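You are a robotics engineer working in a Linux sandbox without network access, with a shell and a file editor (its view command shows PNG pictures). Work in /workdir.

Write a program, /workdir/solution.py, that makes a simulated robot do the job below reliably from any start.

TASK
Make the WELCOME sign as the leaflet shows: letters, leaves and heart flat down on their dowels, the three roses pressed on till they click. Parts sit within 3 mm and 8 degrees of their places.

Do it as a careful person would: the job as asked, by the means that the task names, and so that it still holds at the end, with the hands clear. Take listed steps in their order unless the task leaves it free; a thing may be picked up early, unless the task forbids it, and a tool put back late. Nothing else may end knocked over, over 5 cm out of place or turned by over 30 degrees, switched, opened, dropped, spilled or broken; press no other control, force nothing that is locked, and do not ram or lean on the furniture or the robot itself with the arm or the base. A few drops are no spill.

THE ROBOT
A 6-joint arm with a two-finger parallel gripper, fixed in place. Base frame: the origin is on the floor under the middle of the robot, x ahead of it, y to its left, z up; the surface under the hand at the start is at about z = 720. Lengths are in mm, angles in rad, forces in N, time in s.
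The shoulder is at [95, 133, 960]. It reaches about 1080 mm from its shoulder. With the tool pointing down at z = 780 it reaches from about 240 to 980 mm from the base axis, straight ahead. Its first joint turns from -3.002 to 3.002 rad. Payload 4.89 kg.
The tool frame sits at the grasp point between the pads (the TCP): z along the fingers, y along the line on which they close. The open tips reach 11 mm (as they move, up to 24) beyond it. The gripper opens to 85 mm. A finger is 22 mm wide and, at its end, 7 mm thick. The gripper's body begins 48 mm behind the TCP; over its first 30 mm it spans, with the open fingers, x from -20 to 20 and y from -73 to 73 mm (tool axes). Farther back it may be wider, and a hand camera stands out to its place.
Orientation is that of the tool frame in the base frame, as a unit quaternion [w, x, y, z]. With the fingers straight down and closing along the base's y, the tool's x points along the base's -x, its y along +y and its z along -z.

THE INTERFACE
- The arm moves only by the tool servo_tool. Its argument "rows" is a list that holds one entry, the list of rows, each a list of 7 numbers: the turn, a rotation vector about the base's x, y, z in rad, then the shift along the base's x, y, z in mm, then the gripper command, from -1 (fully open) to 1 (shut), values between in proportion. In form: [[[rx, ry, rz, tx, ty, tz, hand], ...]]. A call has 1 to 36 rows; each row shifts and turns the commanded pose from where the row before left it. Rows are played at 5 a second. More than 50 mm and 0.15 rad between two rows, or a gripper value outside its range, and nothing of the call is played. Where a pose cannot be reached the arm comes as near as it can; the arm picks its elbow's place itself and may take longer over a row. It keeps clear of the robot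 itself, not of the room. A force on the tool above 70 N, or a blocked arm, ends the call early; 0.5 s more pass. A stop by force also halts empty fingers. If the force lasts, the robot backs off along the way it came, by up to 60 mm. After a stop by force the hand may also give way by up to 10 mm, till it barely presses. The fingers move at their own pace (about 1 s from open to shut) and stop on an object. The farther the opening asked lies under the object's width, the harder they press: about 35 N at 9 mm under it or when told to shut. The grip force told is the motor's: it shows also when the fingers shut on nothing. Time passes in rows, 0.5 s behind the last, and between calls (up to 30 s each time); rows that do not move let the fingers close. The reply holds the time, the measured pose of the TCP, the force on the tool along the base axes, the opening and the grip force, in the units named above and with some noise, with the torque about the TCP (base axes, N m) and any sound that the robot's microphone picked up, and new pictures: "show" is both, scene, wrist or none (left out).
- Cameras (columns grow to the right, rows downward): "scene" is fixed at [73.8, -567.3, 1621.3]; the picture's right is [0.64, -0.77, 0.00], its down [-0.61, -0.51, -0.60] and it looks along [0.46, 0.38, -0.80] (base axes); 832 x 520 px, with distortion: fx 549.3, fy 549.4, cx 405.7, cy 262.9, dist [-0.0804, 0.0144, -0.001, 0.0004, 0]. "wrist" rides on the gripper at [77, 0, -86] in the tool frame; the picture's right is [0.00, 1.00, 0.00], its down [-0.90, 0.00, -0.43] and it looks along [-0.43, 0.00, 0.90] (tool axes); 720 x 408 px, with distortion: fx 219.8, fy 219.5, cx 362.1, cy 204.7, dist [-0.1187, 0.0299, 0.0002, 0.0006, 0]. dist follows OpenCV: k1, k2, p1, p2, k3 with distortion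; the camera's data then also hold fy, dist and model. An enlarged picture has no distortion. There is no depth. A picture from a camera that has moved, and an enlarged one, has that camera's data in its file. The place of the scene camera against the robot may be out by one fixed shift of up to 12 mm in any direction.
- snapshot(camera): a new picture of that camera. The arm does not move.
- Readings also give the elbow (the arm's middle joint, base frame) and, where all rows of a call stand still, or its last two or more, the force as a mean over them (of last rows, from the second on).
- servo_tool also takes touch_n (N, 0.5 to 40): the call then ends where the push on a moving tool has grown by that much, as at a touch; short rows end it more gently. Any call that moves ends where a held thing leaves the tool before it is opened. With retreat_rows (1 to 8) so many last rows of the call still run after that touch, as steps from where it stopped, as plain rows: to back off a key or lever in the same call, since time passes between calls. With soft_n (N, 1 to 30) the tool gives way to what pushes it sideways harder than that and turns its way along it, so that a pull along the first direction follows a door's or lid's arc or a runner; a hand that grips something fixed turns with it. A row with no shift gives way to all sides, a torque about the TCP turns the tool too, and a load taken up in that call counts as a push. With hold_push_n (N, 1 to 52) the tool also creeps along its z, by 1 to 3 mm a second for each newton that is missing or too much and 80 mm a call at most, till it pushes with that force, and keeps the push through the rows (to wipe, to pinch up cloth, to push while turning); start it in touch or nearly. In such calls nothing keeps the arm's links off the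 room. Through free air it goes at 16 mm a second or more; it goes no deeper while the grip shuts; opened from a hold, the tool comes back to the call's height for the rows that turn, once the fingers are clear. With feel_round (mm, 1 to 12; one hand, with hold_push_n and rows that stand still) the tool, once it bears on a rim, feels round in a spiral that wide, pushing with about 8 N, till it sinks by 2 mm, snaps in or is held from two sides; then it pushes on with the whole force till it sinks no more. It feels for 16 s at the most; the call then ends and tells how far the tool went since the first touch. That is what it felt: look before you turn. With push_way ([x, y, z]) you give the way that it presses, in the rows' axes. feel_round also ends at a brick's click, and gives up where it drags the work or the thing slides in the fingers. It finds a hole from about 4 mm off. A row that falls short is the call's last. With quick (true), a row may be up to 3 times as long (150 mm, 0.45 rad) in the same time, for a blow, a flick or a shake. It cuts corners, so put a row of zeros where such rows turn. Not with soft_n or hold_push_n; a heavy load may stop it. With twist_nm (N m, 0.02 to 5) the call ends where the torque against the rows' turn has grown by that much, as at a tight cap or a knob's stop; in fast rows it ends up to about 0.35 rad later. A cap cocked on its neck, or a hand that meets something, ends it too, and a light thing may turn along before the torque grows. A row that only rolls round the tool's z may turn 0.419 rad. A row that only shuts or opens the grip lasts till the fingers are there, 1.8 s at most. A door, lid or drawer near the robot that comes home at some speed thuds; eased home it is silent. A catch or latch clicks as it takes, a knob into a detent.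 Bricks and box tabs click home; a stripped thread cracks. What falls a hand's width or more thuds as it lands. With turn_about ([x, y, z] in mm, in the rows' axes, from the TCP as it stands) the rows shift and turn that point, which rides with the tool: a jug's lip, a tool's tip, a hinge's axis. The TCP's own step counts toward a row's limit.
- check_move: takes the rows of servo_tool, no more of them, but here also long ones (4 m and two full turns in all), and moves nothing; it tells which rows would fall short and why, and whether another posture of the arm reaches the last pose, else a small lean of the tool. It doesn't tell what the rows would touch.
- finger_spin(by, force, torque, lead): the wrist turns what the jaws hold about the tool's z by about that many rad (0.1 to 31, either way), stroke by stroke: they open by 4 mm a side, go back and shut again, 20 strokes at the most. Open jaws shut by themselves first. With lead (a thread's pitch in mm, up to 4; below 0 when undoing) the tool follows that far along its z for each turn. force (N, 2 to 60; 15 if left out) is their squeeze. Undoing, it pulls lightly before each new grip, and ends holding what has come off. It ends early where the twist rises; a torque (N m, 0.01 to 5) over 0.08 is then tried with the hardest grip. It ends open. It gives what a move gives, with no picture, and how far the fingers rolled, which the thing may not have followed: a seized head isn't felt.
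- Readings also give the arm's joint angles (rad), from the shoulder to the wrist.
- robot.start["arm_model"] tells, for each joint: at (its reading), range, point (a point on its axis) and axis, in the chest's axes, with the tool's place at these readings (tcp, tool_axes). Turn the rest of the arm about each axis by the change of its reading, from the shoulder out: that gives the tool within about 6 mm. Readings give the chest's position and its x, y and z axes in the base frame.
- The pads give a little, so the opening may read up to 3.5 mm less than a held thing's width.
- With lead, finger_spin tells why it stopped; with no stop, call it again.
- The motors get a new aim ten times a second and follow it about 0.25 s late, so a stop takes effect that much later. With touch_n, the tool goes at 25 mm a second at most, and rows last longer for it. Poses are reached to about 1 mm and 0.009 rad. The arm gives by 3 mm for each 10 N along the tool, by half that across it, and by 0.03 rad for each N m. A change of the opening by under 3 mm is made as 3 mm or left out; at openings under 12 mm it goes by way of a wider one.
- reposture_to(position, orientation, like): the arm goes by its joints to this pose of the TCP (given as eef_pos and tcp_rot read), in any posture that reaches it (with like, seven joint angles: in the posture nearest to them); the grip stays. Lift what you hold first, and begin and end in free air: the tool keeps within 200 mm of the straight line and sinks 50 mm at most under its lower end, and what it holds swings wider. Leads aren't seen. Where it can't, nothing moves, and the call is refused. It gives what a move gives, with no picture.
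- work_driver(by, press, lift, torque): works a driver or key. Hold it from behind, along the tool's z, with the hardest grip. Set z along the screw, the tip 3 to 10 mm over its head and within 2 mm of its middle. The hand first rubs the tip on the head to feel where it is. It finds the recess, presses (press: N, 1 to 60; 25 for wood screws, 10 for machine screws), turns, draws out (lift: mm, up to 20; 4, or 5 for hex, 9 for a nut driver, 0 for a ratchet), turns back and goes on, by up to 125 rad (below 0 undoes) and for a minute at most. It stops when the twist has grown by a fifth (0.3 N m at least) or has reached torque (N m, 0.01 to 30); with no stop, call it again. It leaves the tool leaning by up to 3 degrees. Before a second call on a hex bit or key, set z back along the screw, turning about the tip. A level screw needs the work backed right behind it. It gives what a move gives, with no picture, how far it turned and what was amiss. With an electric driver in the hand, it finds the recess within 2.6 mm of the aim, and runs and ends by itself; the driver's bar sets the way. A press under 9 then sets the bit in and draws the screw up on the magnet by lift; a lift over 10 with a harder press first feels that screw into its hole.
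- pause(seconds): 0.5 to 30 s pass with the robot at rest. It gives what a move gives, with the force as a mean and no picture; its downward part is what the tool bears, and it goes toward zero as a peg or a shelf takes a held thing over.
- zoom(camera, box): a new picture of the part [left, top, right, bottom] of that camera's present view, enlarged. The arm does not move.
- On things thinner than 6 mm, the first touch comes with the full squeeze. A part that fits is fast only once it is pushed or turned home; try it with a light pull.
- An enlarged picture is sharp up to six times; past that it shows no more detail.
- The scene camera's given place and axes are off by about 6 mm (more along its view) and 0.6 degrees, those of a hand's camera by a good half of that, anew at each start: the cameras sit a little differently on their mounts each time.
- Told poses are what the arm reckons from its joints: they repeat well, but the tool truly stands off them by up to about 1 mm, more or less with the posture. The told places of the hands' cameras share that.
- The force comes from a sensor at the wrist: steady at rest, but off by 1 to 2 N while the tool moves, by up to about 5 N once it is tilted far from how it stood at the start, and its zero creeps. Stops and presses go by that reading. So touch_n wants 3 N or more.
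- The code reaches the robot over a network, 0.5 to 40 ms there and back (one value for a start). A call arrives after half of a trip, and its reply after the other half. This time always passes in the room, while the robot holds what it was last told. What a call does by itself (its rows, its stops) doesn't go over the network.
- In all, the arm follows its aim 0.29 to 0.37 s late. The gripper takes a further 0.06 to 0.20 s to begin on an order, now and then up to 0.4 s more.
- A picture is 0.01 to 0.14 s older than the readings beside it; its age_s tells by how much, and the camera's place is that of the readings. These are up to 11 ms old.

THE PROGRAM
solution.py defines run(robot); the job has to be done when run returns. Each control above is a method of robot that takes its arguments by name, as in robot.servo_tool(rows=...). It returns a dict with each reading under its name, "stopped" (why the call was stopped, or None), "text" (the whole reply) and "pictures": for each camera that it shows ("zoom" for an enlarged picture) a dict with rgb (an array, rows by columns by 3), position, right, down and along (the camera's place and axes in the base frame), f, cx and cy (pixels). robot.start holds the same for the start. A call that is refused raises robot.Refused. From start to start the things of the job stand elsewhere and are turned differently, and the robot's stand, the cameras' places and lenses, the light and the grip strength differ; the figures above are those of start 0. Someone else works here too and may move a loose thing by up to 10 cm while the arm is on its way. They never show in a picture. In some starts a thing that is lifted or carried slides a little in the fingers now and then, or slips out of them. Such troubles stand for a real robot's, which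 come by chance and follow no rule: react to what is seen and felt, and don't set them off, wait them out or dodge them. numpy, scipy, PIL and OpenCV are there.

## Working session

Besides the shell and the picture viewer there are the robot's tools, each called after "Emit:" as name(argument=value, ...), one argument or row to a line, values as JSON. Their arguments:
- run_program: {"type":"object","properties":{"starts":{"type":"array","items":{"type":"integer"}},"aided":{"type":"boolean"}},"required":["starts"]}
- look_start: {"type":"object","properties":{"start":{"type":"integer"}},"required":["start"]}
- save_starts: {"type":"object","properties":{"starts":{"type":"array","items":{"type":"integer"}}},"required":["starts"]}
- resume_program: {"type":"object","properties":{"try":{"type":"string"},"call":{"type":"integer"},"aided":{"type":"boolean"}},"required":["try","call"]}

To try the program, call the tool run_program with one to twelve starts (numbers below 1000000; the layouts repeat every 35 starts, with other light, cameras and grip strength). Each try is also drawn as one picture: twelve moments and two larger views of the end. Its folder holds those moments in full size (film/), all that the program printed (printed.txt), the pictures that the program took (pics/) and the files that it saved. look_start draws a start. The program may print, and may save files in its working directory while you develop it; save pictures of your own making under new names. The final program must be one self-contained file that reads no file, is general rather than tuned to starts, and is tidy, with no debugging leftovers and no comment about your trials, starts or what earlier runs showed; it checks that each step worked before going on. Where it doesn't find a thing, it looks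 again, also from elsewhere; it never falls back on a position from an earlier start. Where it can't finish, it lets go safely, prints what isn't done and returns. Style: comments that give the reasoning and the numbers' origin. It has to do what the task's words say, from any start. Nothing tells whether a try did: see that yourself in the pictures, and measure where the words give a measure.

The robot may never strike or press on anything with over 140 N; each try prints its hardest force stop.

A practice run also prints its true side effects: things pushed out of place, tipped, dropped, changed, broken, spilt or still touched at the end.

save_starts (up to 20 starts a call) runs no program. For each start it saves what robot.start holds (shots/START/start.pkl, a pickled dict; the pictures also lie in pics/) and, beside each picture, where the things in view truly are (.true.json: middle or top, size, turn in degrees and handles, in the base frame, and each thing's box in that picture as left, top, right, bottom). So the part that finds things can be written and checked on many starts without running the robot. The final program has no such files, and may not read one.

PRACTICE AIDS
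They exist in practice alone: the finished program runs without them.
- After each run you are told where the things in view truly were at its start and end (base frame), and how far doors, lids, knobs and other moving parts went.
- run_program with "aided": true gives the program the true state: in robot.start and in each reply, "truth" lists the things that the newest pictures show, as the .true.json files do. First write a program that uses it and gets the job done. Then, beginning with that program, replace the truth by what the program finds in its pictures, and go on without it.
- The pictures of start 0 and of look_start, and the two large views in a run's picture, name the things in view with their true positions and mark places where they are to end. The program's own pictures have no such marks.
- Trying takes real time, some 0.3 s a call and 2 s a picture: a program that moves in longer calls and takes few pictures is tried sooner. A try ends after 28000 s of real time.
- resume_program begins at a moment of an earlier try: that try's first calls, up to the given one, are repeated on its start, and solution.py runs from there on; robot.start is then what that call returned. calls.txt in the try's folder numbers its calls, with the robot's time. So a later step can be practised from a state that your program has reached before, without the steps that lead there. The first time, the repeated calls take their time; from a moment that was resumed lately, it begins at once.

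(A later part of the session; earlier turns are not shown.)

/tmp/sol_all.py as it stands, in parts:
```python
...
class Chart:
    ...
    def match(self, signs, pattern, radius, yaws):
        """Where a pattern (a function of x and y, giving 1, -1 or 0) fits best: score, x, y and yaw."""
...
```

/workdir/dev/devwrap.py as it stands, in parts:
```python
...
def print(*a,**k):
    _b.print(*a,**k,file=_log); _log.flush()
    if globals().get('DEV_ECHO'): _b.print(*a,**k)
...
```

```bash
cd /workdir/runs && ls 021_start94 && ls -d 0*_* | tr '\n' ' ' && cat ../dev/brief.py | head -40; cat ../dev/p1_model.py | sed -n 1,260p
```

```text
calls.txt
film
film.png
log.txt
meta.pkl
pics
printed.txt
replies.txt
solution.py
002_start0 003_start0 004_start0 005_start0 006_start1 006_start11 006_start2 006_start3 006_start5 006_start8 007_start0 008_start0 009_start0 009_start1 010_start1 010_start2 010_start3 010_start4 010_start5 010_start6 011_start10 011_start11 011_start12 011_start13 011_start14 011_start15 011_start16 011_start17 011_start18 011_start7 011_start8 011_start9 012_start35 012_start36 012_start37 012_start39 012_start41 012_start45 013_start38 013_start40 013_start42 013_start43 014_start44 014_start46 014_start47 014_start48 014_start49 014_start50 015_start44 015_start47 015_start49 015_start50 016_start51 016_start52 017_start44 018_start53 018_start54 019_start70 019_start71 019_start72 019_start73 019_start74 019_start75 019_start76 019_start77 019_start78 019_start79 019_start80 019_start81 020_start20 020_start21 020_start22 020_start23 020_start24 020_start25 020_start26 020_start27 020_start28 020_start29 021_start59 021_start61 021_start63 021_start94 021_start96 021_start98 022_start3 022_start63 023_start117 023_start124 023_start129 023_start131 023_start133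 023_start30 023_start31 023_start32 023_start33 023_start34 024_start129 025_start129 026_start129 import sys,re,glob
# prints only what is out of the ordinary in a run's log
for d in sorted(glob.glob('/workdir/runs/'+sys.argv[1]+'*')):
    print('==',d.split('/')[-1]); last=None; shown=True; hs=[]
    for l in open(d+'/log.txt'):
        l=l.rstrip(); odd=True
        m=re.match(r'(\S.*?) +n\d+ at.*plan ([\d.]+).*share ([\d.]+)/([\d.]+) shift ([\d.]+) grip (-?[\d.]+)',l)
        if m:
            last=l; shown=False; odd=float(m[2])>5 or float(m[4])<.7 or float(m[3])<1.15 or float(m[5])>2 or abs(float(m[6]))>2
            if odd: print(l[:170]); shown=True
            continue
        m=re.match(r' +held n\d+ share ([\d.]+) d \[(.*?)\] \[(.*?)\] \| board n\d+ \[(.*?)\] \[(.*?)\]',l)
        if m:
            f=lambda s:[float(x) for x in s.split()]
            odd=float(m[1])<.65 or max(map(abs,f(m[2])))>2.2 or max(map(abs,f(m[3])))>5 or min(f(m[4])[:2])<.55 or max(map(abs,f(m[5])))>2.5
        m=re.match(r' +lower n\d+ h (-?[\d.]+)',l)
        if m: odd=not -2<float(m[1])<3.2
        m=re.match(r' +sits (\d+) n\d+ share ([\d.]+) \[(.*?)\]',l)
        if m: odd=float(m[2])<.62 or max(abs(float(x)) for x in m[3].split())>2.5
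        if re.match(r' +press h|calibration|   \[call \d+ heard: \[.heard: snap.\]|\| board',l): odd=l.startswith('| board') and min(float(x) for x in l.split('[')[1].split(']')[0].split()[:2])<.55
        m=re.match(r' +pressed h (\S+) \[(.*?)\]',l)
        if m: hs.append(m[2].split()[2]); odd=False
        if odd:
            if not shown and last and not l.startswith(('Not done','The sign')): print(last[:150]); shown=True
            print(l[:190].replace('np.float64',''))
    print('   press forces',hs)
"""Make the WELCOME sign: letters, leaves and heart onto their dowels, then the roses.

The hand camera is first calibrated on the board.  Each part is then found by
fitting its measured shape to enlarged pictures, gripped, measured once more in
the fingers, lowered onto its dowels and pressed home, and checked by touch and
by sight.  Lengths are in mm, angles in rad, forces in N; poses are 4 x 4.
"""
import contextlib
import copy
import functools
import itertools
import re

import cv2
import numpy as np
from scipy import ndimage
from scipy.interpolate import CubicSpline
from scipy.spatial import ConvexHull
from scipy.spatial.transform import Rotation

UP = np.array([0.0, 0.0, 1.0])


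# ----------------------------------------------------------------- geometry

def turn(vector):
    return cv2.Rodrigues(np.array(vector, float))[0]


def turn_vector(rotation):
    return Rotation.from_matrix(rotation).as_rotvec()


def pose(position=(0, 0, 0), rotation=None):
    out = np.eye(4)
    out[:3, 3] = position
    if rotation is not None:
        out[:3, :3] = rotation
    return out


def flat_pose(x, y, z, yaw):
    return pose((x, y, z), turn(yaw * UP))


def nudge(six):
    """The pose for three shifts and a rotation vector."""
    return pose(six[:3], turn(six[3:6]))


def inverse(p):
    return pose(-p[:3, :3].T @ p[:3, 3], p[:3, :3].T)


def apply(p, points):
    return np.asarray(points, float) @ p[:3, :3].T + p[:3, 3]


def moved(p, shift):
    return pose(p[:3, 3] + shift, p[:3, :3])


def yaw_of(p):
    return np.arctan2(p[1, 0] - p[0, 1], p[0, 0] + p[1, 1])


def tilt_of(p):
    return np.arccos(np.clip(p[2, 2], -1, 1))


def apart(a, b):
    """The level distance between two poses."""
    return np.linalg.norm(a[:2, 3] - b[:2, 3])


def unit(v):
    return v / np.maximum(np.linalg.norm(v, axis=-1, keepdims=True), 1e-9)


def at_height(xy, z):
    xy = np.asarray(xy, float)
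    return np.concatenate([xy, np.full(xy.shape[:-1] + (1,), float(z))], -1)


def circle(radius, count):
    angle = np.arange(count) * 2 * np.pi / count
    return radius * np.c_[np.cos(angle), np.sin(angle)]


def grid(*axes):
    return np.stack(np.meshgrid(*axes, indexing='ij'), -1).reshape(-1, len(axes))


def along(line, spacing, closed=True):
    """Evenly spread points on a polyline, and its direction at each."""
    line = np.asarray(line, float)
    if closed:
        line = np.vstack([line, line[:1]])
    steps = np.diff(line, axis=0)
    lengths = np.linalg.norm(steps, axis=1)
    ends = np.cumsum(lengths)
    count = max(1, int(ends[-1] / spacing))
    s = (np.arange(count) + 0.5) * ends[-1] / count
    k = np.searchsorted(ends, s)
    return line[k + 1] - steps[k] * ((ends[k] - s) / lengths[k])[:, None], unit(steps[k])


def spline(points, count):
    points = np.array(points, float)
    s = np.r_[0, np.cumsum(np.linalg.norm(np.diff(points, axis=0), axis=1))]
    return CubicSpline(s, points)(np.linspace(0, s[-1], count))


def mirrored(half, axis):
    """A closed outline from one half and its image in coordinate `axis`."""
    half = np.array(half, float)
    other = half[abs(half[:, axis]) > 1e-6][::-1].copy()
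    other[:, axis] *= -1
    return np.vstack([half, other])


def oval(radii):
    """An outline with two mirror lines, from its radii at 0, 15, ... 90 degrees."""
    quarter = CubicSpline(np.radians(np.arange(0, 91, 15)), radii, bc_type='clamped')
    ring = circle(1, 48)
    return ring * quarter(np.arctan2(abs(ring[:, 1]), abs(ring[:, 0])))[:, None]


# ------------------------------------------------------------------ the kit
# All sizes are measured in calibrated close pictures of the parts and of the
# outlines etched on the board.  A part's frame lies in the middle of its
# underside, x to the reader's right, y towards the top of the sign, z up.

BEVEL = (0.6, 0.3)          # the walls begin and end this far from the two faces


class Shape:
    """A kind of part: faces to draw it with, and edges to find in a picture."""

    def __init__(self, name, colour, height, waist, grips, turns):
        self.name, self.colour, self.height = name, colour, height
        self.waist = waist      # the height at which the pads bear on it
        self.grips = grips      # (x, y, direction of closing, width), the best first
        self.turns = turns      # the turns about z that leave it the same

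    def build(self, faces, lines, outlines):
        self.faces, self.outlines = faces, outlines
        self.corners = np.vstack([ring for face in faces for ring in face])
        self.points, self.ways = map(np.vstack, zip(*(along(line, 1.2, False) for line in lines)))
        self.radius = np.linalg.norm(self.corners[:, :2], axis=1).max()


def walls(outline, foot, top):
    """Faces and edges of an outline drawn up between two heights."""
    low, high = at_height(outline, foot), at_height(outline, top)
    pairs = zip(range(len(low)), np.roll(range(len(low)), -1))
    faces = [[np.array([low[i], low[j], high[j], high[i]])] for i, j in pairs]
    lines = [np.vstack([ring, ring[:1]]) for ring in (low, high)]
    before = unit(outline - np.roll(outline, 1, 0))
    sharp = (before * np.roll(before, -1, 0)).sum(1) < 0.8
    lines += [np.array([a, b]) for a, b in zip(low[sharp], high[sharp])]
    return faces, lines


class Flat(Shape):
    """A wooden part with two holes."""

    def __init__(self, name, colour, height, outlines, holes, grips, turns=(0,)):
        super().__init__(name, colour, height, height / 2, grips, turns)
        outlines = [np.array(outline, float) for outline in outlines]
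        faces = [[at_height(outline, z) for outline in outlines] for z in (BEVEL[0], height - BEVEL[1])]
        lines = []
        for outline in outlines:
            more_faces, more_lines = walls(outline, BEVEL[0], height - BEVEL[1])
            faces += more_faces
            lines += more_lines
        self.holes = np.array(holes, float)
        self.build(faces, lines, outlines)


class Rose(Shape):
    """A round base with one socket, under seven like petals and a domed middle."""

    def __init__(self, name, colour, height, base, span, rim, dome):
        radius, low, rise = base
        grips = [(0, 0, a, 2 * rim[0][0] - 1) for a in np.arange(6) * np.pi / 6]
        super().__init__(name, colour, height, rim[0][1], grips, np.arange(7) * 2 * np.pi / 7)
        foot = circle(radius, 36)
        faces, lines = walls(foot, low, rise)
        faces += [[at_height(foot, z)] for z in (low, rise)]
        lines += [np.array([[*point, low], [*point, rise]]) for point in foot]      # its flanks, seen from the side
        r, z = CubicSpline(np.linspace(0, 1, len(rim)), rim)(np.linspace(0, 1, 7)).T
        for start in self.turns:
            angle = start + span * np.linspace(0, 1, 7)
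            way = np.c_[np.cos(angle), np.sin(angle)]
            edge, root = np.c_[way * r[:, None], z], at_height(way * (radius - 2), rise)
            faces += [[np.array([edge[i], edge[i + 1], root[i + 1], root[i]])] for i in range(6)]
            faces.append([np.vstack([edge, [0, 0, z.mean()]])])
            lines += [edge, np.array([edge[0], root[0]])]
        for r, z in dome:
            ring = at_height(circle(r, 18), z)
            faces += [[ring]] + [[np.array([a, b, b - 8 * UP, a - 8 * UP])] for a, b in zip(ring, np.roll(ring, -1, 0))]
        self.holes = np.zeros((1, 2))
        self.build(faces, lines, [foot])


def slanting(x, y, degrees, width):
    """A grip from corner to corner, and its mirror image."""
    return [(side * x, y, side * np.radians(degrees), width) for side in (1, -1)]


ACROSS, UPRIGHT = 0.0, np.pi / 2
# Letters stand 5 mm apart on the sign, so there they are held top to bottom.
# The other grips serve to bring an awkwardly lying part to a better spot.
W = Flat('letter W', 'black', 14, [mirrored(
    [(0, -8.2), (5.6, -25.8), (18.25, -25.8), (28.6, 25.8), (16.3, 25.8), (10.7, -1.9), (3.3, 21.3)], 0)],
    [(-20.7, 16.9), (20.7, 16.9)],
    [(0, -2.3, UPRIGHT, 47.2), (0, 8, ACROSS, 54.7)] + slanting(5.2, 0, 48, 69.7))
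E = Flat('letter E', 'black', 14, [mirrored(
    [(13.6, 4.9), (-5.4, 4.9), (-5.4, 14.55), (17.7, 14.55), (17.7, 25.9), (-17.7, 25.9)], 1)],
    [(-11.4, -18), (-11.4, 18)],
    [(x, 0, UPRIGHT, 51.8) for x in (-3, -8, 4)] + [(0, y, ACROSS, 35.4) for y in (-10, 10)] + slanting(0, 0, 56, 62.7))
L = Flat('letter L', 'black', 14,
         [[(-16.7, 25.9), (-16.7, -25.9), (16.7, -25.9), (16.7, -14.5), (-4.6, -14.5), (-4.6, 25.9)]],
         [(-10.6, -18), (-10.6, 18)],
         [(-5.5, 0, UPRIGHT, 51.8), (-10.65, 5, ACROSS, 12.1), (0, -18, ACROSS, 33.4), (0, 0, -1.0, 61.6)])
C = Flat('letter C', 'black', 14, [mirrored(np.vstack([
    spline([(-8.75, 0), (-8.35, 4.8), (-7.75, 7.75), (-6.3, 11), (-3.6, 13.4), (0, 14.1), (3.6, 13.5),
            (6.5, 11.2), (8.15, 8.1)], 11),
    spline([(20.85, 8.15), (20, 11.6), (17.6, 17.6), (13, 22.4), (6.8, 25.3), (0, 25.85), (-6.7, 25.2),
            (-12.9, 22.3), (-17.3, 17.3), (-19.8, 11.4), (-20.6, 5.5), (-20.85, 0)], 22)]), 1)],
    [(0.1, -20), (0.1, 20)],
    [(0, 0, UPRIGHT, 51.7), (0, 0, ACROSS, 41.7)] + slanting(0, 0, 50, 50.9))
O = Flat('letter O', 'black', 14,
         [oval([23.05, 23.5, 24.8, 25.95, 26.45, 26.25, 25.8]), oval([10.8, 11.1, 11.9, 12.95, 13.8, 14.2, 14.1])],
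         [(0, -20), (0, 20)],
         [(0, 0, UPRIGHT, 51.6), (0, 0, ACROSS, 46.1)] + slanting(0, 0, 45, 52.1), (0, np.pi))
M = Flat('letter M', 'black', 14, [mirrored(
    [(1.9, -15.1), (12.85, 3.7), (12.85, -25.9), (25.1, -25.9), (25.1, 25.9), (13.5, 25.9), (0, 2.5)], 0)],
    [(-19.05, -16), (19.05, -16)],
    [(x, 0, UPRIGHT, 51.8) for x in (16, -16)] + [(0, y, ACROSS, 50.2) for y in (0, -12, 12)]
    + slanting(0, 0, 46, 72.1))
LEAF = Flat('leaf', 'green', 12, [mirrored(    # two arcs of radius 33.3
    [(x, np.sqrt(33.29 ** 2 - x * x) - 20.79 if abs(x) < 26 else 0) for x in np.linspace(26, -26, 21)], 1)],
    [(-10, 0), (10, 0)],
    [(x, 0, UPRIGHT, 25) for x in (0, -4, 4, -8, 8)] + [(0, y, ACROSS, 52) for y in (0, -7, 7)], (0, np.pi))
HEART = Flat('heart', 'red', 12, [mirrored(spline(
    [(0, -20.3), (3.2, -15.8), (6.7, -12.3), (10.5, -9), (14.1, -5.6), (17.7, -2.1), (20.9, 1.7), (22.7, 6.3),
     (22.8, 11.2), (20.6, 15.7), (16.8, 18.8), (12, 20), (7.1, 19.2), (3, 16.4), (0, 11.7)], 24), 0)],
    [(-10, 6.4), (10, 6.4)],
    [(0, 0, UPRIGHT, 40), (0, 8.3, ACROSS, 46.2)] + slanting(5.3, 3, 45, 39.7))
LARGE_ROSE = Rose('large rose', 'red', 27, (20.26, 1.6, 12), 1.21,
                  [(24.62, 15.29), (23.49, 18.39), (22.42, 18.04), (21.56, 17.43)], [(17.6, 23.05), (11.1, 25.3)])
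SMALL_ROSE = Rose('small rose', 'pink', 23, (16.14, 1.8, 12), 1.21,
                  [(19.49, 14.4), (18.6, 17.12), (17.76, 16.8), (17.23, 16.24)], [(14.8, 20.2), (8.0, 23.1)])
```

```bash
cd /workdir/runs && python3 - <<'E'
import re,glob,collections
import numpy as np
rows=[]
for d in sorted(glob.glob('0*_start*')):
    try: L=open(d+'/log.txt').read().split('\n')
    except: continue
    last=None
    for l in L:
        m=re.match(r'(\S.*?) +n\d+ at.*tilt (\d+).*lean (\d+) w (\d+).*grip (-?[\d.]+)',l)
        if m: last=(m[1],int(m[2]),int(m[3]),int(m[4]),float(m[5])); continue
        m=re.match(r' +held n\d+ share ([\d.]+) d \[(.*?)\] \[(.*?)\]',l)
        if m and last:
            rows.append((d,last,float(m[1]),np.array(m[2].split(),float),np.array(m[3].split(),float))); last=None
print(len(rows))
by=collections.defaultdict(list)
for r in rows: by[r[1][0]].append(r)
for k,v in by.items():
    big=[r for r in v if r[1][1]<5 and (abs(r[3]).max()>2.8 or abs(r[4]).max()>4.5)]
    print(k,len(v),'big',len(big),'grip mean %.2f sd %.2f'%(np.mean([r[1][4] for r in v]),np.std([r[1][4] for r in v])))
    if 'rose' not in k:
        for r in big: print('    ',r[0],r[1],r[2],r[3],r[4])
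E
```

```text
768
large rose 45 big 1 grip mean -0.95 sd 0.13
letter W 47 big 1 grip mean 0.41 sd 0.13
     011_start17 ('letter W', 0, 0, 47, 0.5) 0.95 [ 0.4  0.3 -3.4] [ 0.  -0.   0.2]
letter E 82 big 5 grip mean 0.23 sd 0.15
     011_start15 ('letter E', 0, 7, 52, 0.6) 0.82 [ 0.1 -0.4 -3.2] [-2.3 -1.7 -0. ]
     011_start8 ('letter E', 0, 19, 52, 0.7) 0.8 [-0.6 -1.4 -4.1] [-5.8  1.4 -1.2]
     019_start75 ('letter E', 0, 0, 52, 0.3) 0.84 [-1.1  0.3 -1.9] [0.  4.7 0.1]
     019_start78 ('letter E', 0, 19, 52, 0.6) 0.87 [-0.3 -0.8 -4.3] [-1.3 -0.8  0.1]
     021_start96 ('letter E', 0, 20, 52, 0.7) 0.9 [ 0.4 -1.2 -1.7] [-4.8 -0.9  0.8]
letter L 57 big 5 grip mean 0.25 sd 0.23
     013_start40 ('letter L', 2, 2, 52, 0.1) 0.85 [ 1.4 -0.8 -1.9] [-8.8  3.5 -5. ]
     016_start51 ('letter L', 0, 0, 52, 0.2) 0.82 [ 1.1 -0.2 -2.4] [-7.2  2.6 -4.9]
     021_start59 ('letter L', 1, 10, 52, 0.7) 0.89 [-0.3 -1.3 -3.3] [-5.2 -0.8 -0.9]
     021_start63 ('letter L', 0, 9, 52, 0.3) 0.8 [-0.7  0.2 -4.1] [-0.2  2.8  0.8]
     021_start94 ('letter L', 0, 10, 52, 1.0) 0.93 [-0.7 -1.4 -3. ] [-5.  -0.3 -1.4]
letter C 44 big 0 grip mean -0.17 sd 0.14
letter O 44 big 2 grip mean -0.00 sd 0.13
     016_start51 ('letter O', 0, 0, 52, 0.0) 0.86 [ 6.7  0.1 -1.9] [-0.1 -4.9 -0.3]
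     019_start79 ('letter O', 0, 0, 52, -0.1) 0.93 [-5.2  0.  -0.3] [0.2 1.2 0.3]
letter M 43 big 1 grip mean 0.19 sd 0.12
     010_start4 ('letter M', 0, 18, 52, 0.2) 0.99 [-1.3 -0.1 -1.8] [-0.   5.2 -0.5]
leaf 267 big 13 grip mean -0.12 sd 0.18
     010_start2 ('leaf', 0, 5, 25, 0.6) 0.96 [ 0.8  0.8 -1.9] [ 5.7 -0.9  0. ]
     011_start12 ('leaf', 0, 14, 25, 0.6) 0.81 [ 1.3  1.6 -2.7] [10.2 -1.2  2. ]
     011_start12 ('leaf', 0, 38, 25, 0.2) 0.93 [ 0.2  1.3 -2. ] [ 7.8 -0.2  6.8]
     011_start13 ('leaf', 0, 14, 25, 0.6) 0.94 [ 0.1  1.9 -2.1] [10.8 -0.2 -2.1]
     011_start16 ('leaf', 0, 5, 25, 0.5) 0.96 [ 0.6  0.2 -1.4] [ 5.1 -1.   0.1]
     011_start16 ('leaf', 0, 0, 25, -0.2) 0.91 [-1.   0.3 -3.9] [-0.8  1.1  0.7]
     011_start8 ('leaf', 0, 5, 25, 0.6) 0.85 [ 0.8  0.8 -2.1] [ 5.1 -1.  -0.2]
     013_start38 ('leaf', 0, 0, 25, -0.1) 0.89 [ 0.6  0.6 -3.1] [ 0.5 -0.   2.7]
     016_start51 ('leaf', 1, 6, 25, 0.6) 0.95 [ 0.7  0.9 -2.2] [ 5.4 -1.   0.4]
     019_start75 ('leaf', 0, 0, 25, -0.2) 0.83 [ 0.6  0.4 -3.7] [0.  0.  2.5]
     019_start78 ('leaf', 0, 5, 25, 0.6) 0.97 [ 0.3  1.2 -1.2] [ 5.6 -0.  -0.3]
     019_start79 ('leaf', 0, 0, 25, -0.2) 0.93 [-0.1  0.1 -3.7] [ 0.1 -0.6 -3.2]
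     019_start79 ('leaf', 0, 0, 25, -0.2) 0.91 [-0.1  0.  -4.5] [ 0.1  0.1 -3.2]
heart 48 big 1 grip mean -0.30 sd 0.24
     013_start38 ('heart', 0, 0, 40, -0.3) 0.92 [-3.   0.3  0.2] [-0.  -0.1 -1.4]
small rose 91 big 2 grip mean -0.61 sd 0.27
```

```bash
cd /workdir && cat runs/026_start129/solution.py; sed -n 138,148p runs/023_start129/calls.txt | cut -c1-400
cat > dev/probe.tpl <<'E'
import numpy as np
def show(r):
    print('   w', r['gripper_width'], 'f', r['grasp_force'], r['wrist_force'], r['eef_pos'], r['stopped'])
    for t in r.get('truth', []):
        if any(k in t.get('name', '') for k in ('letter o', 'letter m', 'heart', 'mat')):
            print('      ', {k: v for k, v in t.items() if k not in ('box', 'size')})
def hand(w):
    return 1 - 2 * w / 85
def run(robot):
    robot.servo_tool(rows=[[[0, 0, RZ, DX, DY, DZ, hand(61)], [0, 0, 0, 0, 0, 0, hand(61)], [0, 0, 0, 0, 0, 0, hand(61)]]])
    for w in STEPS:
        print(w)
        show(robot.servo_tool(rows=[[[0, 0, 0, 0, 0, 0, hand(w)]] * 3], show='both'))
E
```

```text
def run(robot):
    s = robot.start
    print(s.get('text'))
    def tell(a):
        for t in a.get('truth', []):
            if any(w in t['name'] for w in ('letter board', 'letter o', 'letter m', 'heart')): print('  ', t['name'], t['centre'], t['yaw'], t['tilt'], t['foot_top_z'])
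    tell(robot.snapshot(camera='scene'))
    robot.snapshot(camera='wrist')
    robot.zoom(camera='wrist', box=[262, 130, 462, 250])
    for w in (56, 52, 48, 41.6):
        a = robot.servo_tool(rows=[[[0, 0, 0, 0, 0, 0, 1 - 2 * w / 85]] * 3], show='both')
        print(w, a['gripper_width'], a['grasp_force'], a['wrist_force'], a['eef_pos'], a.get('heard'))
        tell(a)
138 259.3 s zoom
139 267.2 s servo_tool
140 267.3 s zoom
141 270.2 s servo_tool
142 271.8 s servo_tool
143 271.8 s zoom
144 275.2 s servo_tool
145 276.9 s servo_tool
146 278.6 s servo_tool
147 280.8 s servo_tool
148 287.9 s servo_tool
```

```bash
cd /workdir/dev && cat p4_arm.py
```

```text
# ------------------------------------------------------------------ the arm

DOWN = np.diag([-1.0, 1.0, -1.0])       # fingers straight down, closing along the base's y
FULL_OPENING = 85.0
GIVE = 0.4      # mm that the arm yields for each newton of a push; measured on the board


class Trouble(Exception):
    """A step went wrong; whoever catches it decides what to try next."""


class Unreachable(Trouble):
    """No pose was found for it; the arm has not moved."""


class Missing(Trouble):
    """A part is nowhere on the table; trying again would not help."""


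def hand_pose(position, yaw, lean=(0, 0)):
    return pose(position, turn([*lean, 0]) @ turn(yaw * UP) @ DOWN)


def lean_and_yaw(tool):
    axis = np.cross(-UP, tool[:3, 2])
    lean = unit(axis) * np.arctan2(np.linalg.norm(axis), -tool[2, 2])
    return lean[:2], yaw_of(turn(-lean) @ tool[:3, :3] @ DOWN)


def told_camera(picture):
    u, _, vt = np.linalg.svd(np.stack([picture[axis] for axis in ('right', 'down', 'along')], 1))
    return pose(picture['position'], u @ vt)


class Arm:
    """Moves, grips and takes pictures.  The link lengths are those of start['arm_model']."""

    def __init__(self, robot):
        self.robot, self.asked, self.clicks = robot, FULL_OPENING, 0
        self.note(robot.start)
        self.shoulder = np.add(robot.start['chest position'], robot.start['arm_model']['point'][0])
        self.lens = robot.start['pictures']['wrist']
        self.told_mount = inverse(self.tool) @ told_camera(self.lens)
        self.mount = self.told_mount

    def call(self, control, **arguments):
        try:
            return getattr(self.robot, control)(**arguments)
        except self.robot.Refused as refusal:
            raise Trouble(f'{control} was refused: {refusal}') from refusal

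    def note(self, reply):
        self.reply, self.opening = reply, reply['gripper_width']
        self.tool = pose(reply['eef_pos'], Rotation.from_quat(np.roll(reply['tcp_rot'], -1)).as_matrix())
        self.force = np.array(reply.get('mean force', reply['wrist_force']), float)
        self.listen(reply)

    def listen(self, reply):
        """Counts the roses that are fast: one snaps as it clicks home, and pops if it comes off again."""
        for sound in re.findall('snap|click|pop', str(reply.get('heard', ''))):
            self.clicks += -1 if sound == 'pop' else 1

    def posture(self, tool):
        """The first joint's angle, the wrist's roll, and the middles of the wrist's three housings."""
        wrist = tool[:3, 3] - 242 * tool[:3, 2]
        x, y = (wrist - self.shoulder)[:2]
        swing = np.arctan2(y, x) - np.arcsin(min(1, 127 / np.hypot(x, y)))
        side = np.array([-np.sin(swing), np.cos(swing), 0])
        knuckle = wrist - 100 * unit(np.cross(tool[:3, 2], side))
        roll = (lean_and_yaw(tool)[1] - swing + np.pi) % (2 * np.pi) - np.pi
        return swing, roll, np.array([wrist, knuckle, knuckle - 127 * side])

    def reaches(self, tool, spare=0.0):
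        """Arm and forearm make 816 mm and the wrist rolls 3.05 rad; both are used a little short of that."""
        _, roll, housings = self.posture(tool)
        return 260 < np.linalg.norm(housings[2] - self.shoulder) < 802 - spare and abs(roll) < 2.9 - spare / 150

    def between(self, first, last, step=45.0):
        """Poses on the way; the yaw goes the way round that the wrist allows."""
        ends = []
        for tool in (first, last):
            swing, roll, _ = self.posture(tool)
            ends.append(np.r_[tool[:3, 3], swing + roll, lean_and_yaw(tool)[0]])
        change = ends[1] - ends[0]
        turning = abs(change[3]) + np.linalg.norm(change[4:])
        count = int(max(np.linalg.norm(change[:3]), turning * 50 / 0.15) / step) + 1      # a row's two limits
        return [hand_pose(v[:3], v[3], v[4:]) for v in np.linspace(*ends, count + 1)[1:]]

    def play(self, rows, **options):
        """Plays rows of a turn and a shift; gives the reason if they were stopped."""
        hand = 1 - 2 * self.asked / FULL_OPENING
        rows = [[float(v) for v in (*row, hand)] for row in rows]
        for first in range(0, len(rows), 36):
            self.note(self.call('servo_tool', rows=[rows[first:first + 36]], **options))
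            if self.reply['stopped']:
                return self.reply['stopped']
        return None

    def rows(self, targets, step=45.0, rest=3):
        rows, at = [], self.tool
        for target in targets:
            for tool in self.between(at, target, step):
                rows.append([*turn_vector(tool[:3, :3] @ at[:3, :3].T), *(tool[:3, 3] - at[:3, 3])])
                at = tool
            rows.append(np.zeros(6))        # the arm lags by more than a row and would cut the corner
        return rows[:-1] + [np.zeros(6)] * rest

    def move(self, *targets, step=45.0):
        """Through free air; after three still rows the arm is at rest for a picture."""
        stopped = self.play(self.rows(targets, step))
        if stopped:
            raise Trouble(stopped)

    def feel(self, target, touch, step, via=None):
        """Creeps towards a pose; tells whether it touched something before."""
        stopped = self.play(self.rows([target] if via is None else [via, target], step, 2), touch_n=touch)
        if stopped and 'as much as was asked' not in stopped:
            raise Trouble(stopped)
        return bool(stopped)

    def set_opening(self, opening):
        self.asked = float(np.clip(opening, 0, FULL_OPENING))
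        self.play([np.zeros(6)] * 3)

    def look(self, point=None, zoom=1.0):
        """A picture of the hand camera, enlarged about a point."""
        lens = self.lens
        size = np.array(lens['rgb'].shape[1::-1])
        middle = size / 2
        if point is not None:
            local = apply(inverse(self.tool @ self.mount), point)
            ray = local[:2] / max(local[2], 1.0)
            k1, k2 = lens['dist'][:2]
            square = min(ray @ ray, 3.0)
            middle = ray * (1 + k1 * square + k2 * square ** 2) * lens['f'] + [lens['cx'], lens['cy']]
        half = size / 2 / zoom
        middle = np.clip(middle, half, size - half)
        box = [int(round(v)) for v in (*(middle - half), *(middle + half))]
        reply = self.call('zoom', camera='wrist', box=box)
        self.listen(reply)
        return self.view(reply['pictures']['zoom'])

    def view(self, picture):
        # The picture's axes tell the tool's turn more finely than the three decimals of the reading.
        tool = pose(self.tool[:3, 3], told_camera(picture)[:3, :3] @ self.told_mount[:3, :3].T)
        return View(picture, tool @ self.mount, tool, self.opening)
```

```bash
cd /workdir && cat > dev/probe.sh <<'E'
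#!/bin/bash
# usage: probe.sh rz dx dy dz steps
cat > /workdir/solution.py <<P
def run(robot):
    def tell(a):
        for t in a.get('truth', []):
            if any(w in t['name'] for w in ('letter o', 'letter m', 'heart')): print('  ', t['name'], t['centre'], t['yaw'], t['tilt'], t['foot_top_z'])
    h = 1 - 2 * 60.6 / 85
    robot.servo_tool(rows=[[[0, 0, $1, $2, $3, $4, h]] + [[0, 0, 0, 0, 0, 0, h]] * 3])
    for w in ($5,):
        a = robot.servo_tool(rows=[[[0, 0, 0, 0, 0, 0, 1 - 2 * w / 85]] * 3], show='scene')
        print(w, a['gripper_width'], a['grasp_force'], a['wrist_force'], a['eef_pos'], a.get('heard'))
        tell(a)
P
E
chmod +x dev/probe.sh; dev/probe.sh 0 0 0 1.5 41.6
```

```text
(no output)
```

Emit:
resume_program(
  try="023_start129",
  call=144,
  aided=true,
)

```text
start 129: the program ran to its end; ended at 278 s after 2 calls; force stops 0; side effects: ds letter4 is still touched; picture: runs/027_start129/film.png
truly, at the start (base frame, mm): round sign board middle [517.0, 432.0, 735.0], turned -47.0 degrees; wooden letter w middle [313.0, 581.0, 736.0], turned -49.0 degrees; wooden letter e middle [131.0, 653.0, 736.0], turned -6.0 degrees; wooden letter l middle [174.0, 720.0, 727.0], turned -69.0 degrees; wooden letter c middle [222.0, 516.0, 736.0], turned -55.0 degrees; wooden letter o middle [299.0, 774.0, 736.0], turned -27.0 degrees; wooden letter m middle [135.0, 559.0, 736.0], turned 28.0 degrees; wooden letter e middle [434.0, 721.0, 727.0], turned 39.0 degrees; wooden leaf middle [813.0, 291.0, 735.0], turned -114.0 degrees; wooden leaf middle [567.0, 119.0, 726.0], turned -125.0 degrees; wooden leaf middle [859.0, 89.0, 726.0], turned 43.0 degrees; wooden leaf middle [687.0, 239.0, 735.0], turned -46.0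 degrees; wooden leaf middle [909.0, 290.0, 726.0], turned -166.0 degrees; wooden leaf middle [640.0, 108.0, 735.0], turned 169.0 degrees; wooden heart middle [255.0, 662.0, 735.0], turned -151.0 degrees; large rose middle [739.0, 187.0, 742.0], turned 45.0 degrees
truly, at the end (base frame, mm): round sign board middle [517.0, 432.0, 735.0], turned -47.0 degrees; wooden letter w middle [421.0, 533.0, 748.0], turned -47.0 degrees; wooden letter e middle [457.0, 495.0, 748.0], turned -47.0 degrees; wooden letter l middle [485.0, 466.0, 748.0], turned -46.0 degrees; wooden letter c middle [514.0, 434.0, 748.0], turned -47.0 degrees; wooden letter o middle [299.0, 774.0, 736.0], turned -27.0 degrees; wooden letter m middle [135.0, 559.0, 736.0], turned 28.0 degrees; wooden letter e middle [434.0, 721.0, 727.0], turned 39.0 degrees; wooden leaf middle [813.0, 291.0, 735.0], turned -114.0 degrees; wooden leaf middle [567.0, 119.0, 726.0], turned -125.0 degrees; wooden leaf middle [859.0, 89.0, 726.0], turned 43.0 degrees; wooden leaf middle [687.0, 239.0, 735.0], turned -46.0 degrees; wooden leaf middle [909.0, 290.0, 726.0], turned -166.0 degrees; wooden leaf middle [640.0, 108.0, 735.0], turned 169.0 degrees; wooden heart middle [255.0, 662.0, 735.0], turned -151.0 degrees; large rose middle [739.0, 187.0, 742.0], turned 45.0 degrees
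41.6 51.4 36.9 [-0.6, 0.8, -0.2] [299.1, 774.7, 754.1] None
   wooden letter o [299.0, 774.0, 736.0] -27.0 0 [729.0, 743.0]
   wooden letter m [135.0, 559.0, 736.0] 28.0 0 [729.0, 743.0]
   wooden heart [255.0, 662.0, 735.0] -151.0 0 [729.0, 741.0]
```

```bash
cd /workdir && dev/probe.sh 0 0 0 0 41.6
```

```text
(no output)
```

Emit:
resume_program(
  try="023_start129",
  call=144,
  aided=true,
)

```text
start 129: the program ran to its end; ended at 278 s after 2 calls; force stops 0; side effects: ds letter4 is still touched; picture: runs/028_start129/film.png
truly, at the start (base frame, mm): round sign board middle [517.0, 432.0, 735.0], turned -47.0 degrees; wooden letter w middle [313.0, 581.0, 736.0], turned -49.0 degrees; wooden letter e middle [131.0, 653.0, 736.0], turned -6.0 degrees; wooden letter l middle [174.0, 720.0, 727.0], turned -69.0 degrees; wooden letter c middle [222.0, 516.0, 736.0], turned -55.0 degrees; wooden letter o middle [299.0, 774.0, 736.0], turned -27.0 degrees; wooden letter m middle [135.0, 559.0, 736.0], turned 28.0 degrees; wooden letter e middle [434.0, 721.0, 727.0], turned 39.0 degrees; wooden leaf middle [813.0, 291.0, 735.0], turned -114.0 degrees; wooden leaf middle [567.0, 119.0, 726.0], turned -125.0 degrees; wooden leaf middle [859.0, 89.0, 726.0], turned 43.0 degrees; wooden leaf middle [687.0, 239.0, 735.0], turned -46.0 degrees; wooden leaf middle [909.0, 290.0, 726.0], turned -166.0 degrees; wooden leaf middle [640.0, 108.0, 735.0], turned 169.0 degrees; wooden heart middle [255.0, 662.0, 735.0], turned -151.0 degrees; large rose middle [739.0, 187.0, 742.0], turned 45.0 degrees
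truly, at the end (base frame, mm): round sign board middle [517.0, 432.0, 735.0], turned -47.0 degrees; wooden letter w middle [421.0, 533.0, 748.0], turned -47.0 degrees; wooden letter e middle [457.0, 495.0, 748.0], turned -47.0 degrees; wooden letter l middle [485.0, 466.0, 748.0], turned -46.0 degrees; wooden letter c middle [514.0, 434.0, 748.0], turned -47.0 degrees; wooden letter o middle [299.0, 774.0, 736.0], turned -27.0 degrees; wooden letter m middle [135.0, 559.0, 736.0], turned 28.0 degrees; wooden letter e middle [434.0, 721.0, 727.0], turned 39.0 degrees; wooden leaf middle [813.0, 291.0, 735.0], turned -114.0 degrees; wooden leaf middle [567.0, 119.0, 726.0], turned -125.0 degrees; wooden leaf middle [859.0, 89.0, 726.0], turned 43.0 degrees; wooden leaf middle [687.0, 239.0, 735.0], turned -46.0 degrees; wooden leaf middle [909.0, 290.0, 726.0], turned -166.0 degrees; wooden leaf middle [640.0, 108.0, 735.0], turned 169.0 degrees; wooden heart middle [255.0, 662.0, 735.0], turned -151.0 degrees; large rose middle [739.0, 187.0, 742.0], turned 45.0 degrees
41.6 51.4 37.0 [-0.8, 1.5, -0.2] [299.2, 774.7, 752.4] None
   wooden letter o [299.0, 774.0, 736.0] -27.0 0 [729.0, 743.0]
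   wooden letter m [135.0, 559.0, 736.0] 28.0 0 [729.0, 743.0]
   wooden heart [255.0, 662.0, 735.0] -151.0 0 [729.0, 741.0]
```

```bash
cd /workdir && dev/probe.sh 0 0 0 -0.8 41.6
```

```text
(no output)
```

Emit:
resume_program(
  try="023_start129",
  call=144,
  aided=true,
)

```text
start 129: the program ran to its end; ended at 278 s after 2 calls; force stops 0; side effects: ds letter4 is still touched; picture: runs/029_start129/film.png
truly, at the start (base frame, mm): round sign board middle [517.0, 432.0, 735.0], turned -47.0 degrees; wooden letter w middle [313.0, 581.0, 736.0], turned -49.0 degrees; wooden letter e middle [131.0, 653.0, 736.0], turned -6.0 degrees; wooden letter l middle [174.0, 720.0, 727.0], turned -69.0 degrees; wooden letter c middle [222.0, 516.0, 736.0], turned -55.0 degrees; wooden letter o middle [299.0, 774.0, 736.0], turned -27.0 degrees; wooden letter m middle [135.0, 559.0, 736.0], turned 28.0 degrees; wooden letter e middle [434.0, 721.0, 727.0], turned 39.0 degrees; wooden leaf middle [813.0, 291.0, 735.0], turned -114.0 degrees; wooden leaf middle [567.0, 119.0, 726.0], turned -125.0 degrees; wooden leaf middle [859.0, 89.0, 726.0], turned 43.0 degrees; wooden leaf middle [687.0, 239.0, 735.0], turned -46.0 degrees; wooden leaf middle [909.0, 290.0, 726.0], turned -166.0 degrees; wooden leaf middle [640.0, 108.0, 735.0], turned 169.0 degrees; wooden heart middle [255.0, 662.0, 735.0], turned -151.0 degrees; large rose middle [739.0, 187.0, 742.0], turned 45.0 degrees
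truly, at the end (base frame, mm): round sign board middle [517.0, 432.0, 735.0], turned -47.0 degrees; wooden letter w middle [421.0, 533.0, 748.0], turned -47.0 degrees; wooden letter e middle [457.0, 495.0, 748.0], turned -47.0 degrees; wooden letter l middle [485.0, 466.0, 748.0], turned -46.0 degrees; wooden letter c middle [514.0, 434.0, 748.0], turned -47.0 degrees; wooden letter o middle [299.0, 774.0, 736.0], turned -27.0 degrees; wooden letter m middle [135.0, 559.0, 736.0], turned 28.0 degrees; wooden letter e middle [434.0, 721.0, 727.0], turned 39.0 degrees; wooden leaf middle [813.0, 291.0, 735.0], turned -114.0 degrees; wooden leaf middle [567.0, 119.0, 726.0], turned -125.0 degrees; wooden leaf middle [859.0, 89.0, 726.0], turned 43.0 degrees; wooden leaf middle [687.0, 239.0, 735.0], turned -46.0 degrees; wooden leaf middle [909.0, 290.0, 726.0], turned -166.0 degrees; wooden leaf middle [640.0, 108.0, 735.0], turned 169.0 degrees; wooden heart middle [255.0, 662.0, 735.0], turned -151.0 degrees; large rose middle [739.0, 187.0, 742.0], turned 45.0 degrees
41.6 51.4 36.9 [-0.5, 1.2, -0.3] [299.1, 774.7, 751.4] None
   wooden letter o [299.0, 774.0, 736.0] -27.0 0 [729.0, 743.0]
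   wooden letter m [135.0, 559.0, 736.0] 28.0 0 [729.0, 743.0]
   wooden heart [255.0, 662.0, 735.0] -151.0 0 [729.0, 741.0]
```

```bash
cd /workdir && dev/probe.sh 0.04 0 0 0 41.6
```

```text
(no output)
```

Emit:
resume_program(
  try="023_start129",
  call=144,
  aided=true,
)

```text
start 129: the program ran to its end; ended at 278 s after 2 calls; force stops 0; side effects: ds letter4 is still touched; picture: runs/030_start129/film.png
truly, at the start (base frame, mm): round sign board middle [517.0, 432.0, 735.0], turned -47.0 degrees; wooden letter w middle [313.0, 581.0, 736.0], turned -49.0 degrees; wooden letter e middle [131.0, 653.0, 736.0], turned -6.0 degrees; wooden letter l middle [174.0, 720.0, 727.0], turned -69.0 degrees; wooden letter c middle [222.0, 516.0, 736.0], turned -55.0 degrees; wooden letter o middle [299.0, 774.0, 736.0], turned -27.0 degrees; wooden letter m middle [135.0, 559.0, 736.0], turned 28.0 degrees; wooden letter e middle [434.0, 721.0, 727.0], turned 39.0 degrees; wooden leaf middle [813.0, 291.0, 735.0], turned -114.0 degrees; wooden leaf middle [567.0, 119.0, 726.0], turned -125.0 degrees; wooden leaf middle [859.0, 89.0, 726.0], turned 43.0 degrees; wooden leaf middle [687.0, 239.0, 735.0], turned -46.0 degrees; wooden leaf middle [909.0, 290.0, 726.0], turned -166.0 degrees; wooden leaf middle [640.0, 108.0, 735.0], turned 169.0 degrees; wooden heart middle [255.0, 662.0, 735.0], turned -151.0 degrees; large rose middle [739.0, 187.0, 742.0], turned 45.0 degrees
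truly, at the end (base frame, mm): round sign board middle [517.0, 432.0, 735.0], turned -47.0 degrees; wooden letter w middle [421.0, 533.0, 748.0], turned -47.0 degrees; wooden letter e middle [457.0, 495.0, 748.0], turned -47.0 degrees; wooden letter l middle [485.0, 466.0, 748.0], turned -46.0 degrees; wooden letter c middle [514.0, 434.0, 748.0], turned -47.0 degrees; wooden letter o middle [299.0, 775.0, 741.0], turned -31.0 degrees; wooden letter m middle [135.0, 560.0, 736.0], turned 28.0 degrees; wooden letter e middle [434.0, 721.0, 727.0], turned 39.0 degrees; wooden leaf middle [813.0, 291.0, 735.0], turned -114.0 degrees; wooden leaf middle [567.0, 119.0, 726.0], turned -125.0 degrees; wooden leaf middle [859.0, 89.0, 726.0], turned 43.0 degrees; wooden leaf middle [687.0, 239.0, 735.0], turned -46.0 degrees; wooden leaf middle [909.0, 290.0, 726.0], turned -166.0 degrees; wooden leaf middle [640.0, 108.0, 735.0], turned 169.0 degrees; wooden heart middle [256.0, 663.0, 735.0], turned -150.0 degrees; large rose middle [739.0, 187.0, 742.0], turned 45.0 degrees
41.6 52.5 38.8 [-0.5, 0.0, 0.0] [299.6, 774.6, 752.6] None
   wooden letter o [299.0, 775.0, 741.0] -31.0 7 [731.0, 752.0]
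   wooden letter m [135.0, 560.0, 736.0] 28.0 0 [729.0, 743.0]
   wooden heart [256.0, 663.0, 735.0] -150.0 0 [729.0, 741.0]
```

```bash
cd /workdir && dev/probe.sh 0 0.3 0.6 0 41.6
```

```text
(no output)
```

Emit:
resume_program(
  try="023_start129",
  call=144,
  aided=true,
)

```text
start 129: the program ran to its end; ended at 278 s after 2 calls; force stops 0; side effects: ds letter4 is still touched; picture: runs/031_start129/film.png
truly, at the start (base frame, mm): round sign board middle [517.0, 432.0, 735.0], turned -47.0 degrees; wooden letter w middle [313.0, 581.0, 736.0], turned -49.0 degrees; wooden letter e middle [131.0, 653.0, 736.0], turned -6.0 degrees; wooden letter l middle [174.0, 720.0, 727.0], turned -69.0 degrees; wooden letter c middle [222.0, 516.0, 736.0], turned -55.0 degrees; wooden letter o middle [299.0, 774.0, 736.0], turned -27.0 degrees; wooden letter m middle [135.0, 559.0, 736.0], turned 28.0 degrees; wooden letter e middle [434.0, 721.0, 727.0], turned 39.0 degrees; wooden leaf middle [813.0, 291.0, 735.0], turned -114.0 degrees; wooden leaf middle [567.0, 119.0, 726.0], turned -125.0 degrees; wooden leaf middle [859.0, 89.0, 726.0], turned 43.0 degrees; wooden leaf middle [687.0, 239.0, 735.0], turned -46.0 degrees; wooden leaf middle [909.0, 290.0, 726.0], turned -166.0 degrees; wooden leaf middle [640.0, 108.0, 735.0], turned 169.0 degrees; wooden heart middle [255.0, 662.0, 735.0], turned -151.0 degrees; large rose middle [739.0, 187.0, 742.0], turned 45.0 degrees
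truly, at the end (base frame, mm): round sign board middle [517.0, 432.0, 735.0], turned -47.0 degrees; wooden letter w middle [421.0, 533.0, 748.0], turned -47.0 degrees; wooden letter e middle [457.0, 495.0, 748.0], turned -47.0 degrees; wooden letter l middle [485.0, 466.0, 748.0], turned -46.0 degrees; wooden letter c middle [514.0, 434.0, 748.0], turned -47.0 degrees; wooden letter o middle [299.0, 775.0, 736.0], turned -27.0 degrees; wooden letter m middle [135.0, 559.0, 736.0], turned 28.0 degrees; wooden letter e middle [434.0, 721.0, 727.0], turned 39.0 degrees; wooden leaf middle [813.0, 291.0, 735.0], turned -114.0 degrees; wooden leaf middle [567.0, 119.0, 726.0], turned -125.0 degrees; wooden leaf middle [859.0, 89.0, 726.0], turned 43.0 degrees; wooden leaf middle [687.0, 239.0, 735.0], turned -46.0 degrees; wooden leaf middle [909.0, 290.0, 726.0], turned -166.0 degrees; wooden leaf middle [640.0, 108.0, 735.0], turned 169.0 degrees; wooden heart middle [255.0, 662.0, 735.0], turned -151.0 degrees; large rose middle [739.0, 187.0, 742.0], turned 45.0 degrees
41.6 51.4 36.9 [0.0, 0.4, -0.3] [299.8, 775.0, 752.5] None
   wooden letter o [299.0, 775.0, 736.0] -27.0 0 [729.0, 743.0]
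   wooden letter m [135.0, 559.0, 736.0] 28.0 0 [729.0, 743.0]
   wooden heart [255.0, 662.0, 735.0] -151.0 0 [729.0, 741.0]
```

```bash
cd /workdir && cat > dev/probe.sh <<'E'
#!/bin/bash
# usage: probe.sh seed dz rise yaw width count
cat > /workdir/solution.py <<P
import numpy as np
def run(robot):
    rng = np.random.default_rng($1)
    hand = lambda w: 1 - 2 * w / 85
    def state(a):
        t = {t['name']: t for t in a.get('truth', [])}
        o, h = t.get('wooden letter o'), t.get('wooden heart')
        return o, h
    width = $5
    h = hand(width + 9)
    if $4:
        robot.servo_tool(rows=[[[0, 0, 0, 0, 0, 30, h]] + [[0, 0, 0, 0, 0, 0, h]] + [[0, 0, $4 / 12, 0, 0, 0, h]] * 12 + [[0, 0, 0, 0, 0, 0, h]] * 2 + [[0, 0, 0, 0, 0, -10, h]] * 3 + [[0, 0, 0, 0, 0, 0, h]] * 2])
    at = np.zeros(4)
    out = []
    for k in range($6):
        goal = np.array([rng.uniform(-.04, .04), rng.uniform(-.6, .6), rng.uniform(-.6, .6), $2 + rng.uniform(-.4, .4)])
        robot.servo_tool(rows=[[[0, 0, 0, 0, 0, 0, h]] * 3])
        robot.servo_tool(rows=[[[0, 0, *map(float, goal - at), h]] + [[0, 0, 0, 0, 0, 0, h]] * 3])
        at = goal.copy()
        c = hand(width - 10)
        rise = $3
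        rows = [[0, 0, 0, 0, 0, rise / 4, c]] * 4 + [[0, 0, 0, 0, 0, 0, c]] * 2 if rise else [[0, 0, 0, 0, 0, 0, c]] * 3
        at[3] += rise
        a = robot.servo_tool(rows=[rows], show='scene')
        o, heart = state(a)
        if not o or not heart:
            print(k, 'GONE', o and o['centre']); return
        bad = o['tilt'] > 1 or o['centre'][2] > 737.5 + rise
        out.append('X' if bad else '.')
        if bad:
            print(k, goal.round(2), a['eef_pos'], a['gripper_width'], o['centre'], o['yaw'], o['tilt'], heart['centre'])
    print(''.join(out), o['centre'], o['yaw'], heart['centre'], a['eef_pos'])
P
E
dev/probe.sh 1 0 0 0 51.6 30
```

```text
(no output)
```

Emit:
resume_program(
  try="023_start129",
  call=144,
  aided=true,
)

```text
start 129: the program ran to its end; ended at 419 s after 90 calls; force stops 0; side effects: ds letter4 is still touched; picture: runs/032_start129/film.png
truly, at the start (base frame, mm): round sign board middle [517.0, 432.0, 735.0], turned -47.0 degrees; wooden letter w middle [313.0, 581.0, 736.0], turned -49.0 degrees; wooden letter e middle [131.0, 653.0, 736.0], turned -6.0 degrees; wooden letter l middle [174.0, 720.0, 727.0], turned -69.0 degrees; wooden letter c middle [222.0, 516.0, 736.0], turned -55.0 degrees; wooden letter o middle [299.0, 774.0, 736.0], turned -27.0 degrees; wooden letter m middle [135.0, 559.0, 736.0], turned 28.0 degrees; wooden letter e middle [434.0, 721.0, 727.0], turned 39.0 degrees; wooden leaf middle [813.0, 291.0, 735.0], turned -114.0 degrees; wooden leaf middle [567.0, 119.0, 726.0], turned -125.0 degrees; wooden leaf middle [859.0, 89.0, 726.0], turned 43.0 degrees; wooden leaf middle [687.0, 239.0, 735.0], turned -46.0 degrees; wooden leaf middle [909.0,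 290.0, 726.0], turned -166.0 degrees; wooden leaf middle [640.0, 108.0, 735.0], turned 169.0 degrees; wooden heart middle [255.0, 662.0, 735.0], turned -151.0 degrees; large rose middle [739.0, 187.0, 742.0], turned 45.0 degrees
truly, at the end (base frame, mm): round sign board middle [517.0, 432.0, 735.0], turned -47.0 degrees; wooden letter w middle [421.0, 533.0, 748.0], turned -47.0 degrees; wooden letter e middle [457.0, 495.0, 748.0], turned -47.0 degrees; wooden letter l middle [485.0, 466.0, 748.0], turned -46.0 degrees; wooden letter c middle [514.0, 434.0, 748.0], turned -47.0 degrees; wooden letter o middle [300.0, 774.0, 736.0], turned -27.0 degrees; wooden letter m middle [133.0, 559.0, 735.0], turned 28.0 degrees; wooden letter e middle [434.0, 721.0, 727.0], turned 39.0 degrees; wooden leaf middle [813.0, 291.0, 735.0], turned -114.0 degrees; wooden leaf middle [567.0, 119.0, 726.0], turned -125.0 degrees; wooden leaf middle [859.0, 89.0, 726.0], turned 43.0 degrees; wooden leaf middle [687.0, 239.0, 735.0], turned -46.0 degrees; wooden leaf middle [909.0, 290.0, 726.0], turned -166.0 degrees; wooden leaf middle [640.0, 108.0, 735.0], turned 169.0 degrees; wooden heart middle [256.0, 663.0, 735.0], turned -150.0 degrees; large rose middle [739.0, 187.0, 742.0], turned 45.0 degrees
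8 [0.01 0.33 0.14 0.33] [299.6, 774.7, 752.6] 52.1 [299.0, 775.0, 741.0] -31.0 9 [256.0, 663.0, 735.0]
11 [0.03 0.01 0.01 0.2 ] [299.6, 774.6, 752.4] 53.5 [300.0, 775.0, 740.0] -31.0 8 [256.0, 663.0, 735.0]
........X..X.................. [300.0, 774.0, 736.0] -27.0 [256.0, 663.0, 735.0] [299.1, 774.3, 752.2]
```

```bash
cd /workdir && dev/probe.sh 2 0 0 0 51.6 90
```

```text
(no output)
```

Emit:
resume_program(
  try="023_start129",
  call=144,
  aided=true,
)

```text
start 129: the program ran to its end; ended at 712 s after 270 calls; force stops 0; side effects: ds letter4 is still touched; picture: runs/033_start129/film.png
truly, at the start (base frame, mm): round sign board middle [517.0, 432.0, 735.0], turned -47.0 degrees; wooden letter w middle [313.0, 581.0, 736.0], turned -49.0 degrees; wooden letter e middle [131.0, 653.0, 736.0], turned -6.0 degrees; wooden letter l middle [174.0, 720.0, 727.0], turned -69.0 degrees; wooden letter c middle [222.0, 516.0, 736.0], turned -55.0 degrees; wooden letter o middle [299.0, 774.0, 736.0], turned -27.0 degrees; wooden letter m middle [135.0, 559.0, 736.0], turned 28.0 degrees; wooden letter e middle [434.0, 721.0, 727.0], turned 39.0 degrees; wooden leaf middle [813.0, 291.0, 735.0], turned -114.0 degrees; wooden leaf middle [567.0, 119.0, 726.0], turned -125.0 degrees; wooden leaf middle [859.0, 89.0, 726.0], turned 43.0 degrees; wooden leaf middle [687.0, 239.0, 735.0], turned -46.0 degrees; wooden leaf middle [909.0, 290.0, 726.0], turned -166.0 degrees; wooden leaf middle [640.0, 108.0, 735.0], turned 169.0 degrees; wooden heart middle [255.0, 662.0, 735.0], turned -151.0 degrees; large rose middle [739.0, 187.0, 742.0], turned 45.0 degrees
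truly, at the end (base frame, mm): round sign board middle [517.0, 432.0, 735.0], turned -47.0 degrees; wooden letter w middle [421.0, 533.0, 748.0], turned -47.0 degrees; wooden letter e middle [457.0, 495.0, 748.0], turned -47.0 degrees; wooden letter l middle [485.0, 466.0, 748.0], turned -46.0 degrees; wooden letter c middle [514.0, 434.0, 748.0], turned -47.0 degrees; wooden letter o middle [304.0, 780.0, 727.0], turned -26.0 degrees; wooden letter m middle [129.0, 545.0, 736.0], turned 29.0 degrees; wooden letter e middle [434.0, 721.0, 727.0], turned 39.0 degrees; wooden leaf middle [813.0, 291.0, 735.0], turned -114.0 degrees; wooden leaf middle [567.0, 119.0, 726.0], turned -125.0 degrees; wooden leaf middle [859.0, 89.0, 726.0], turned 43.0 degrees; wooden leaf middle [687.0, 239.0, 735.0], turned -46.0 degrees; wooden leaf middle [909.0, 290.0, 726.0], turned -166.0 degrees; wooden leaf middle [640.0, 108.0, 735.0], turned 169.0 degrees; wooden heart middle [247.0, 650.0, 735.0], turned -149.0 degrees; large rose middle [739.0, 187.0, 742.0], turned 45.0 degrees
.......................................................................................... [304.0, 780.0, 727.0] -26.0 [247.0, 650.0, 735.0] [300.3, 776.1, 755.7]
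```

```bash
cd /workdir && dev/probe.sh 3 2 0 0 51.6 90
```

```text
(no output)
```

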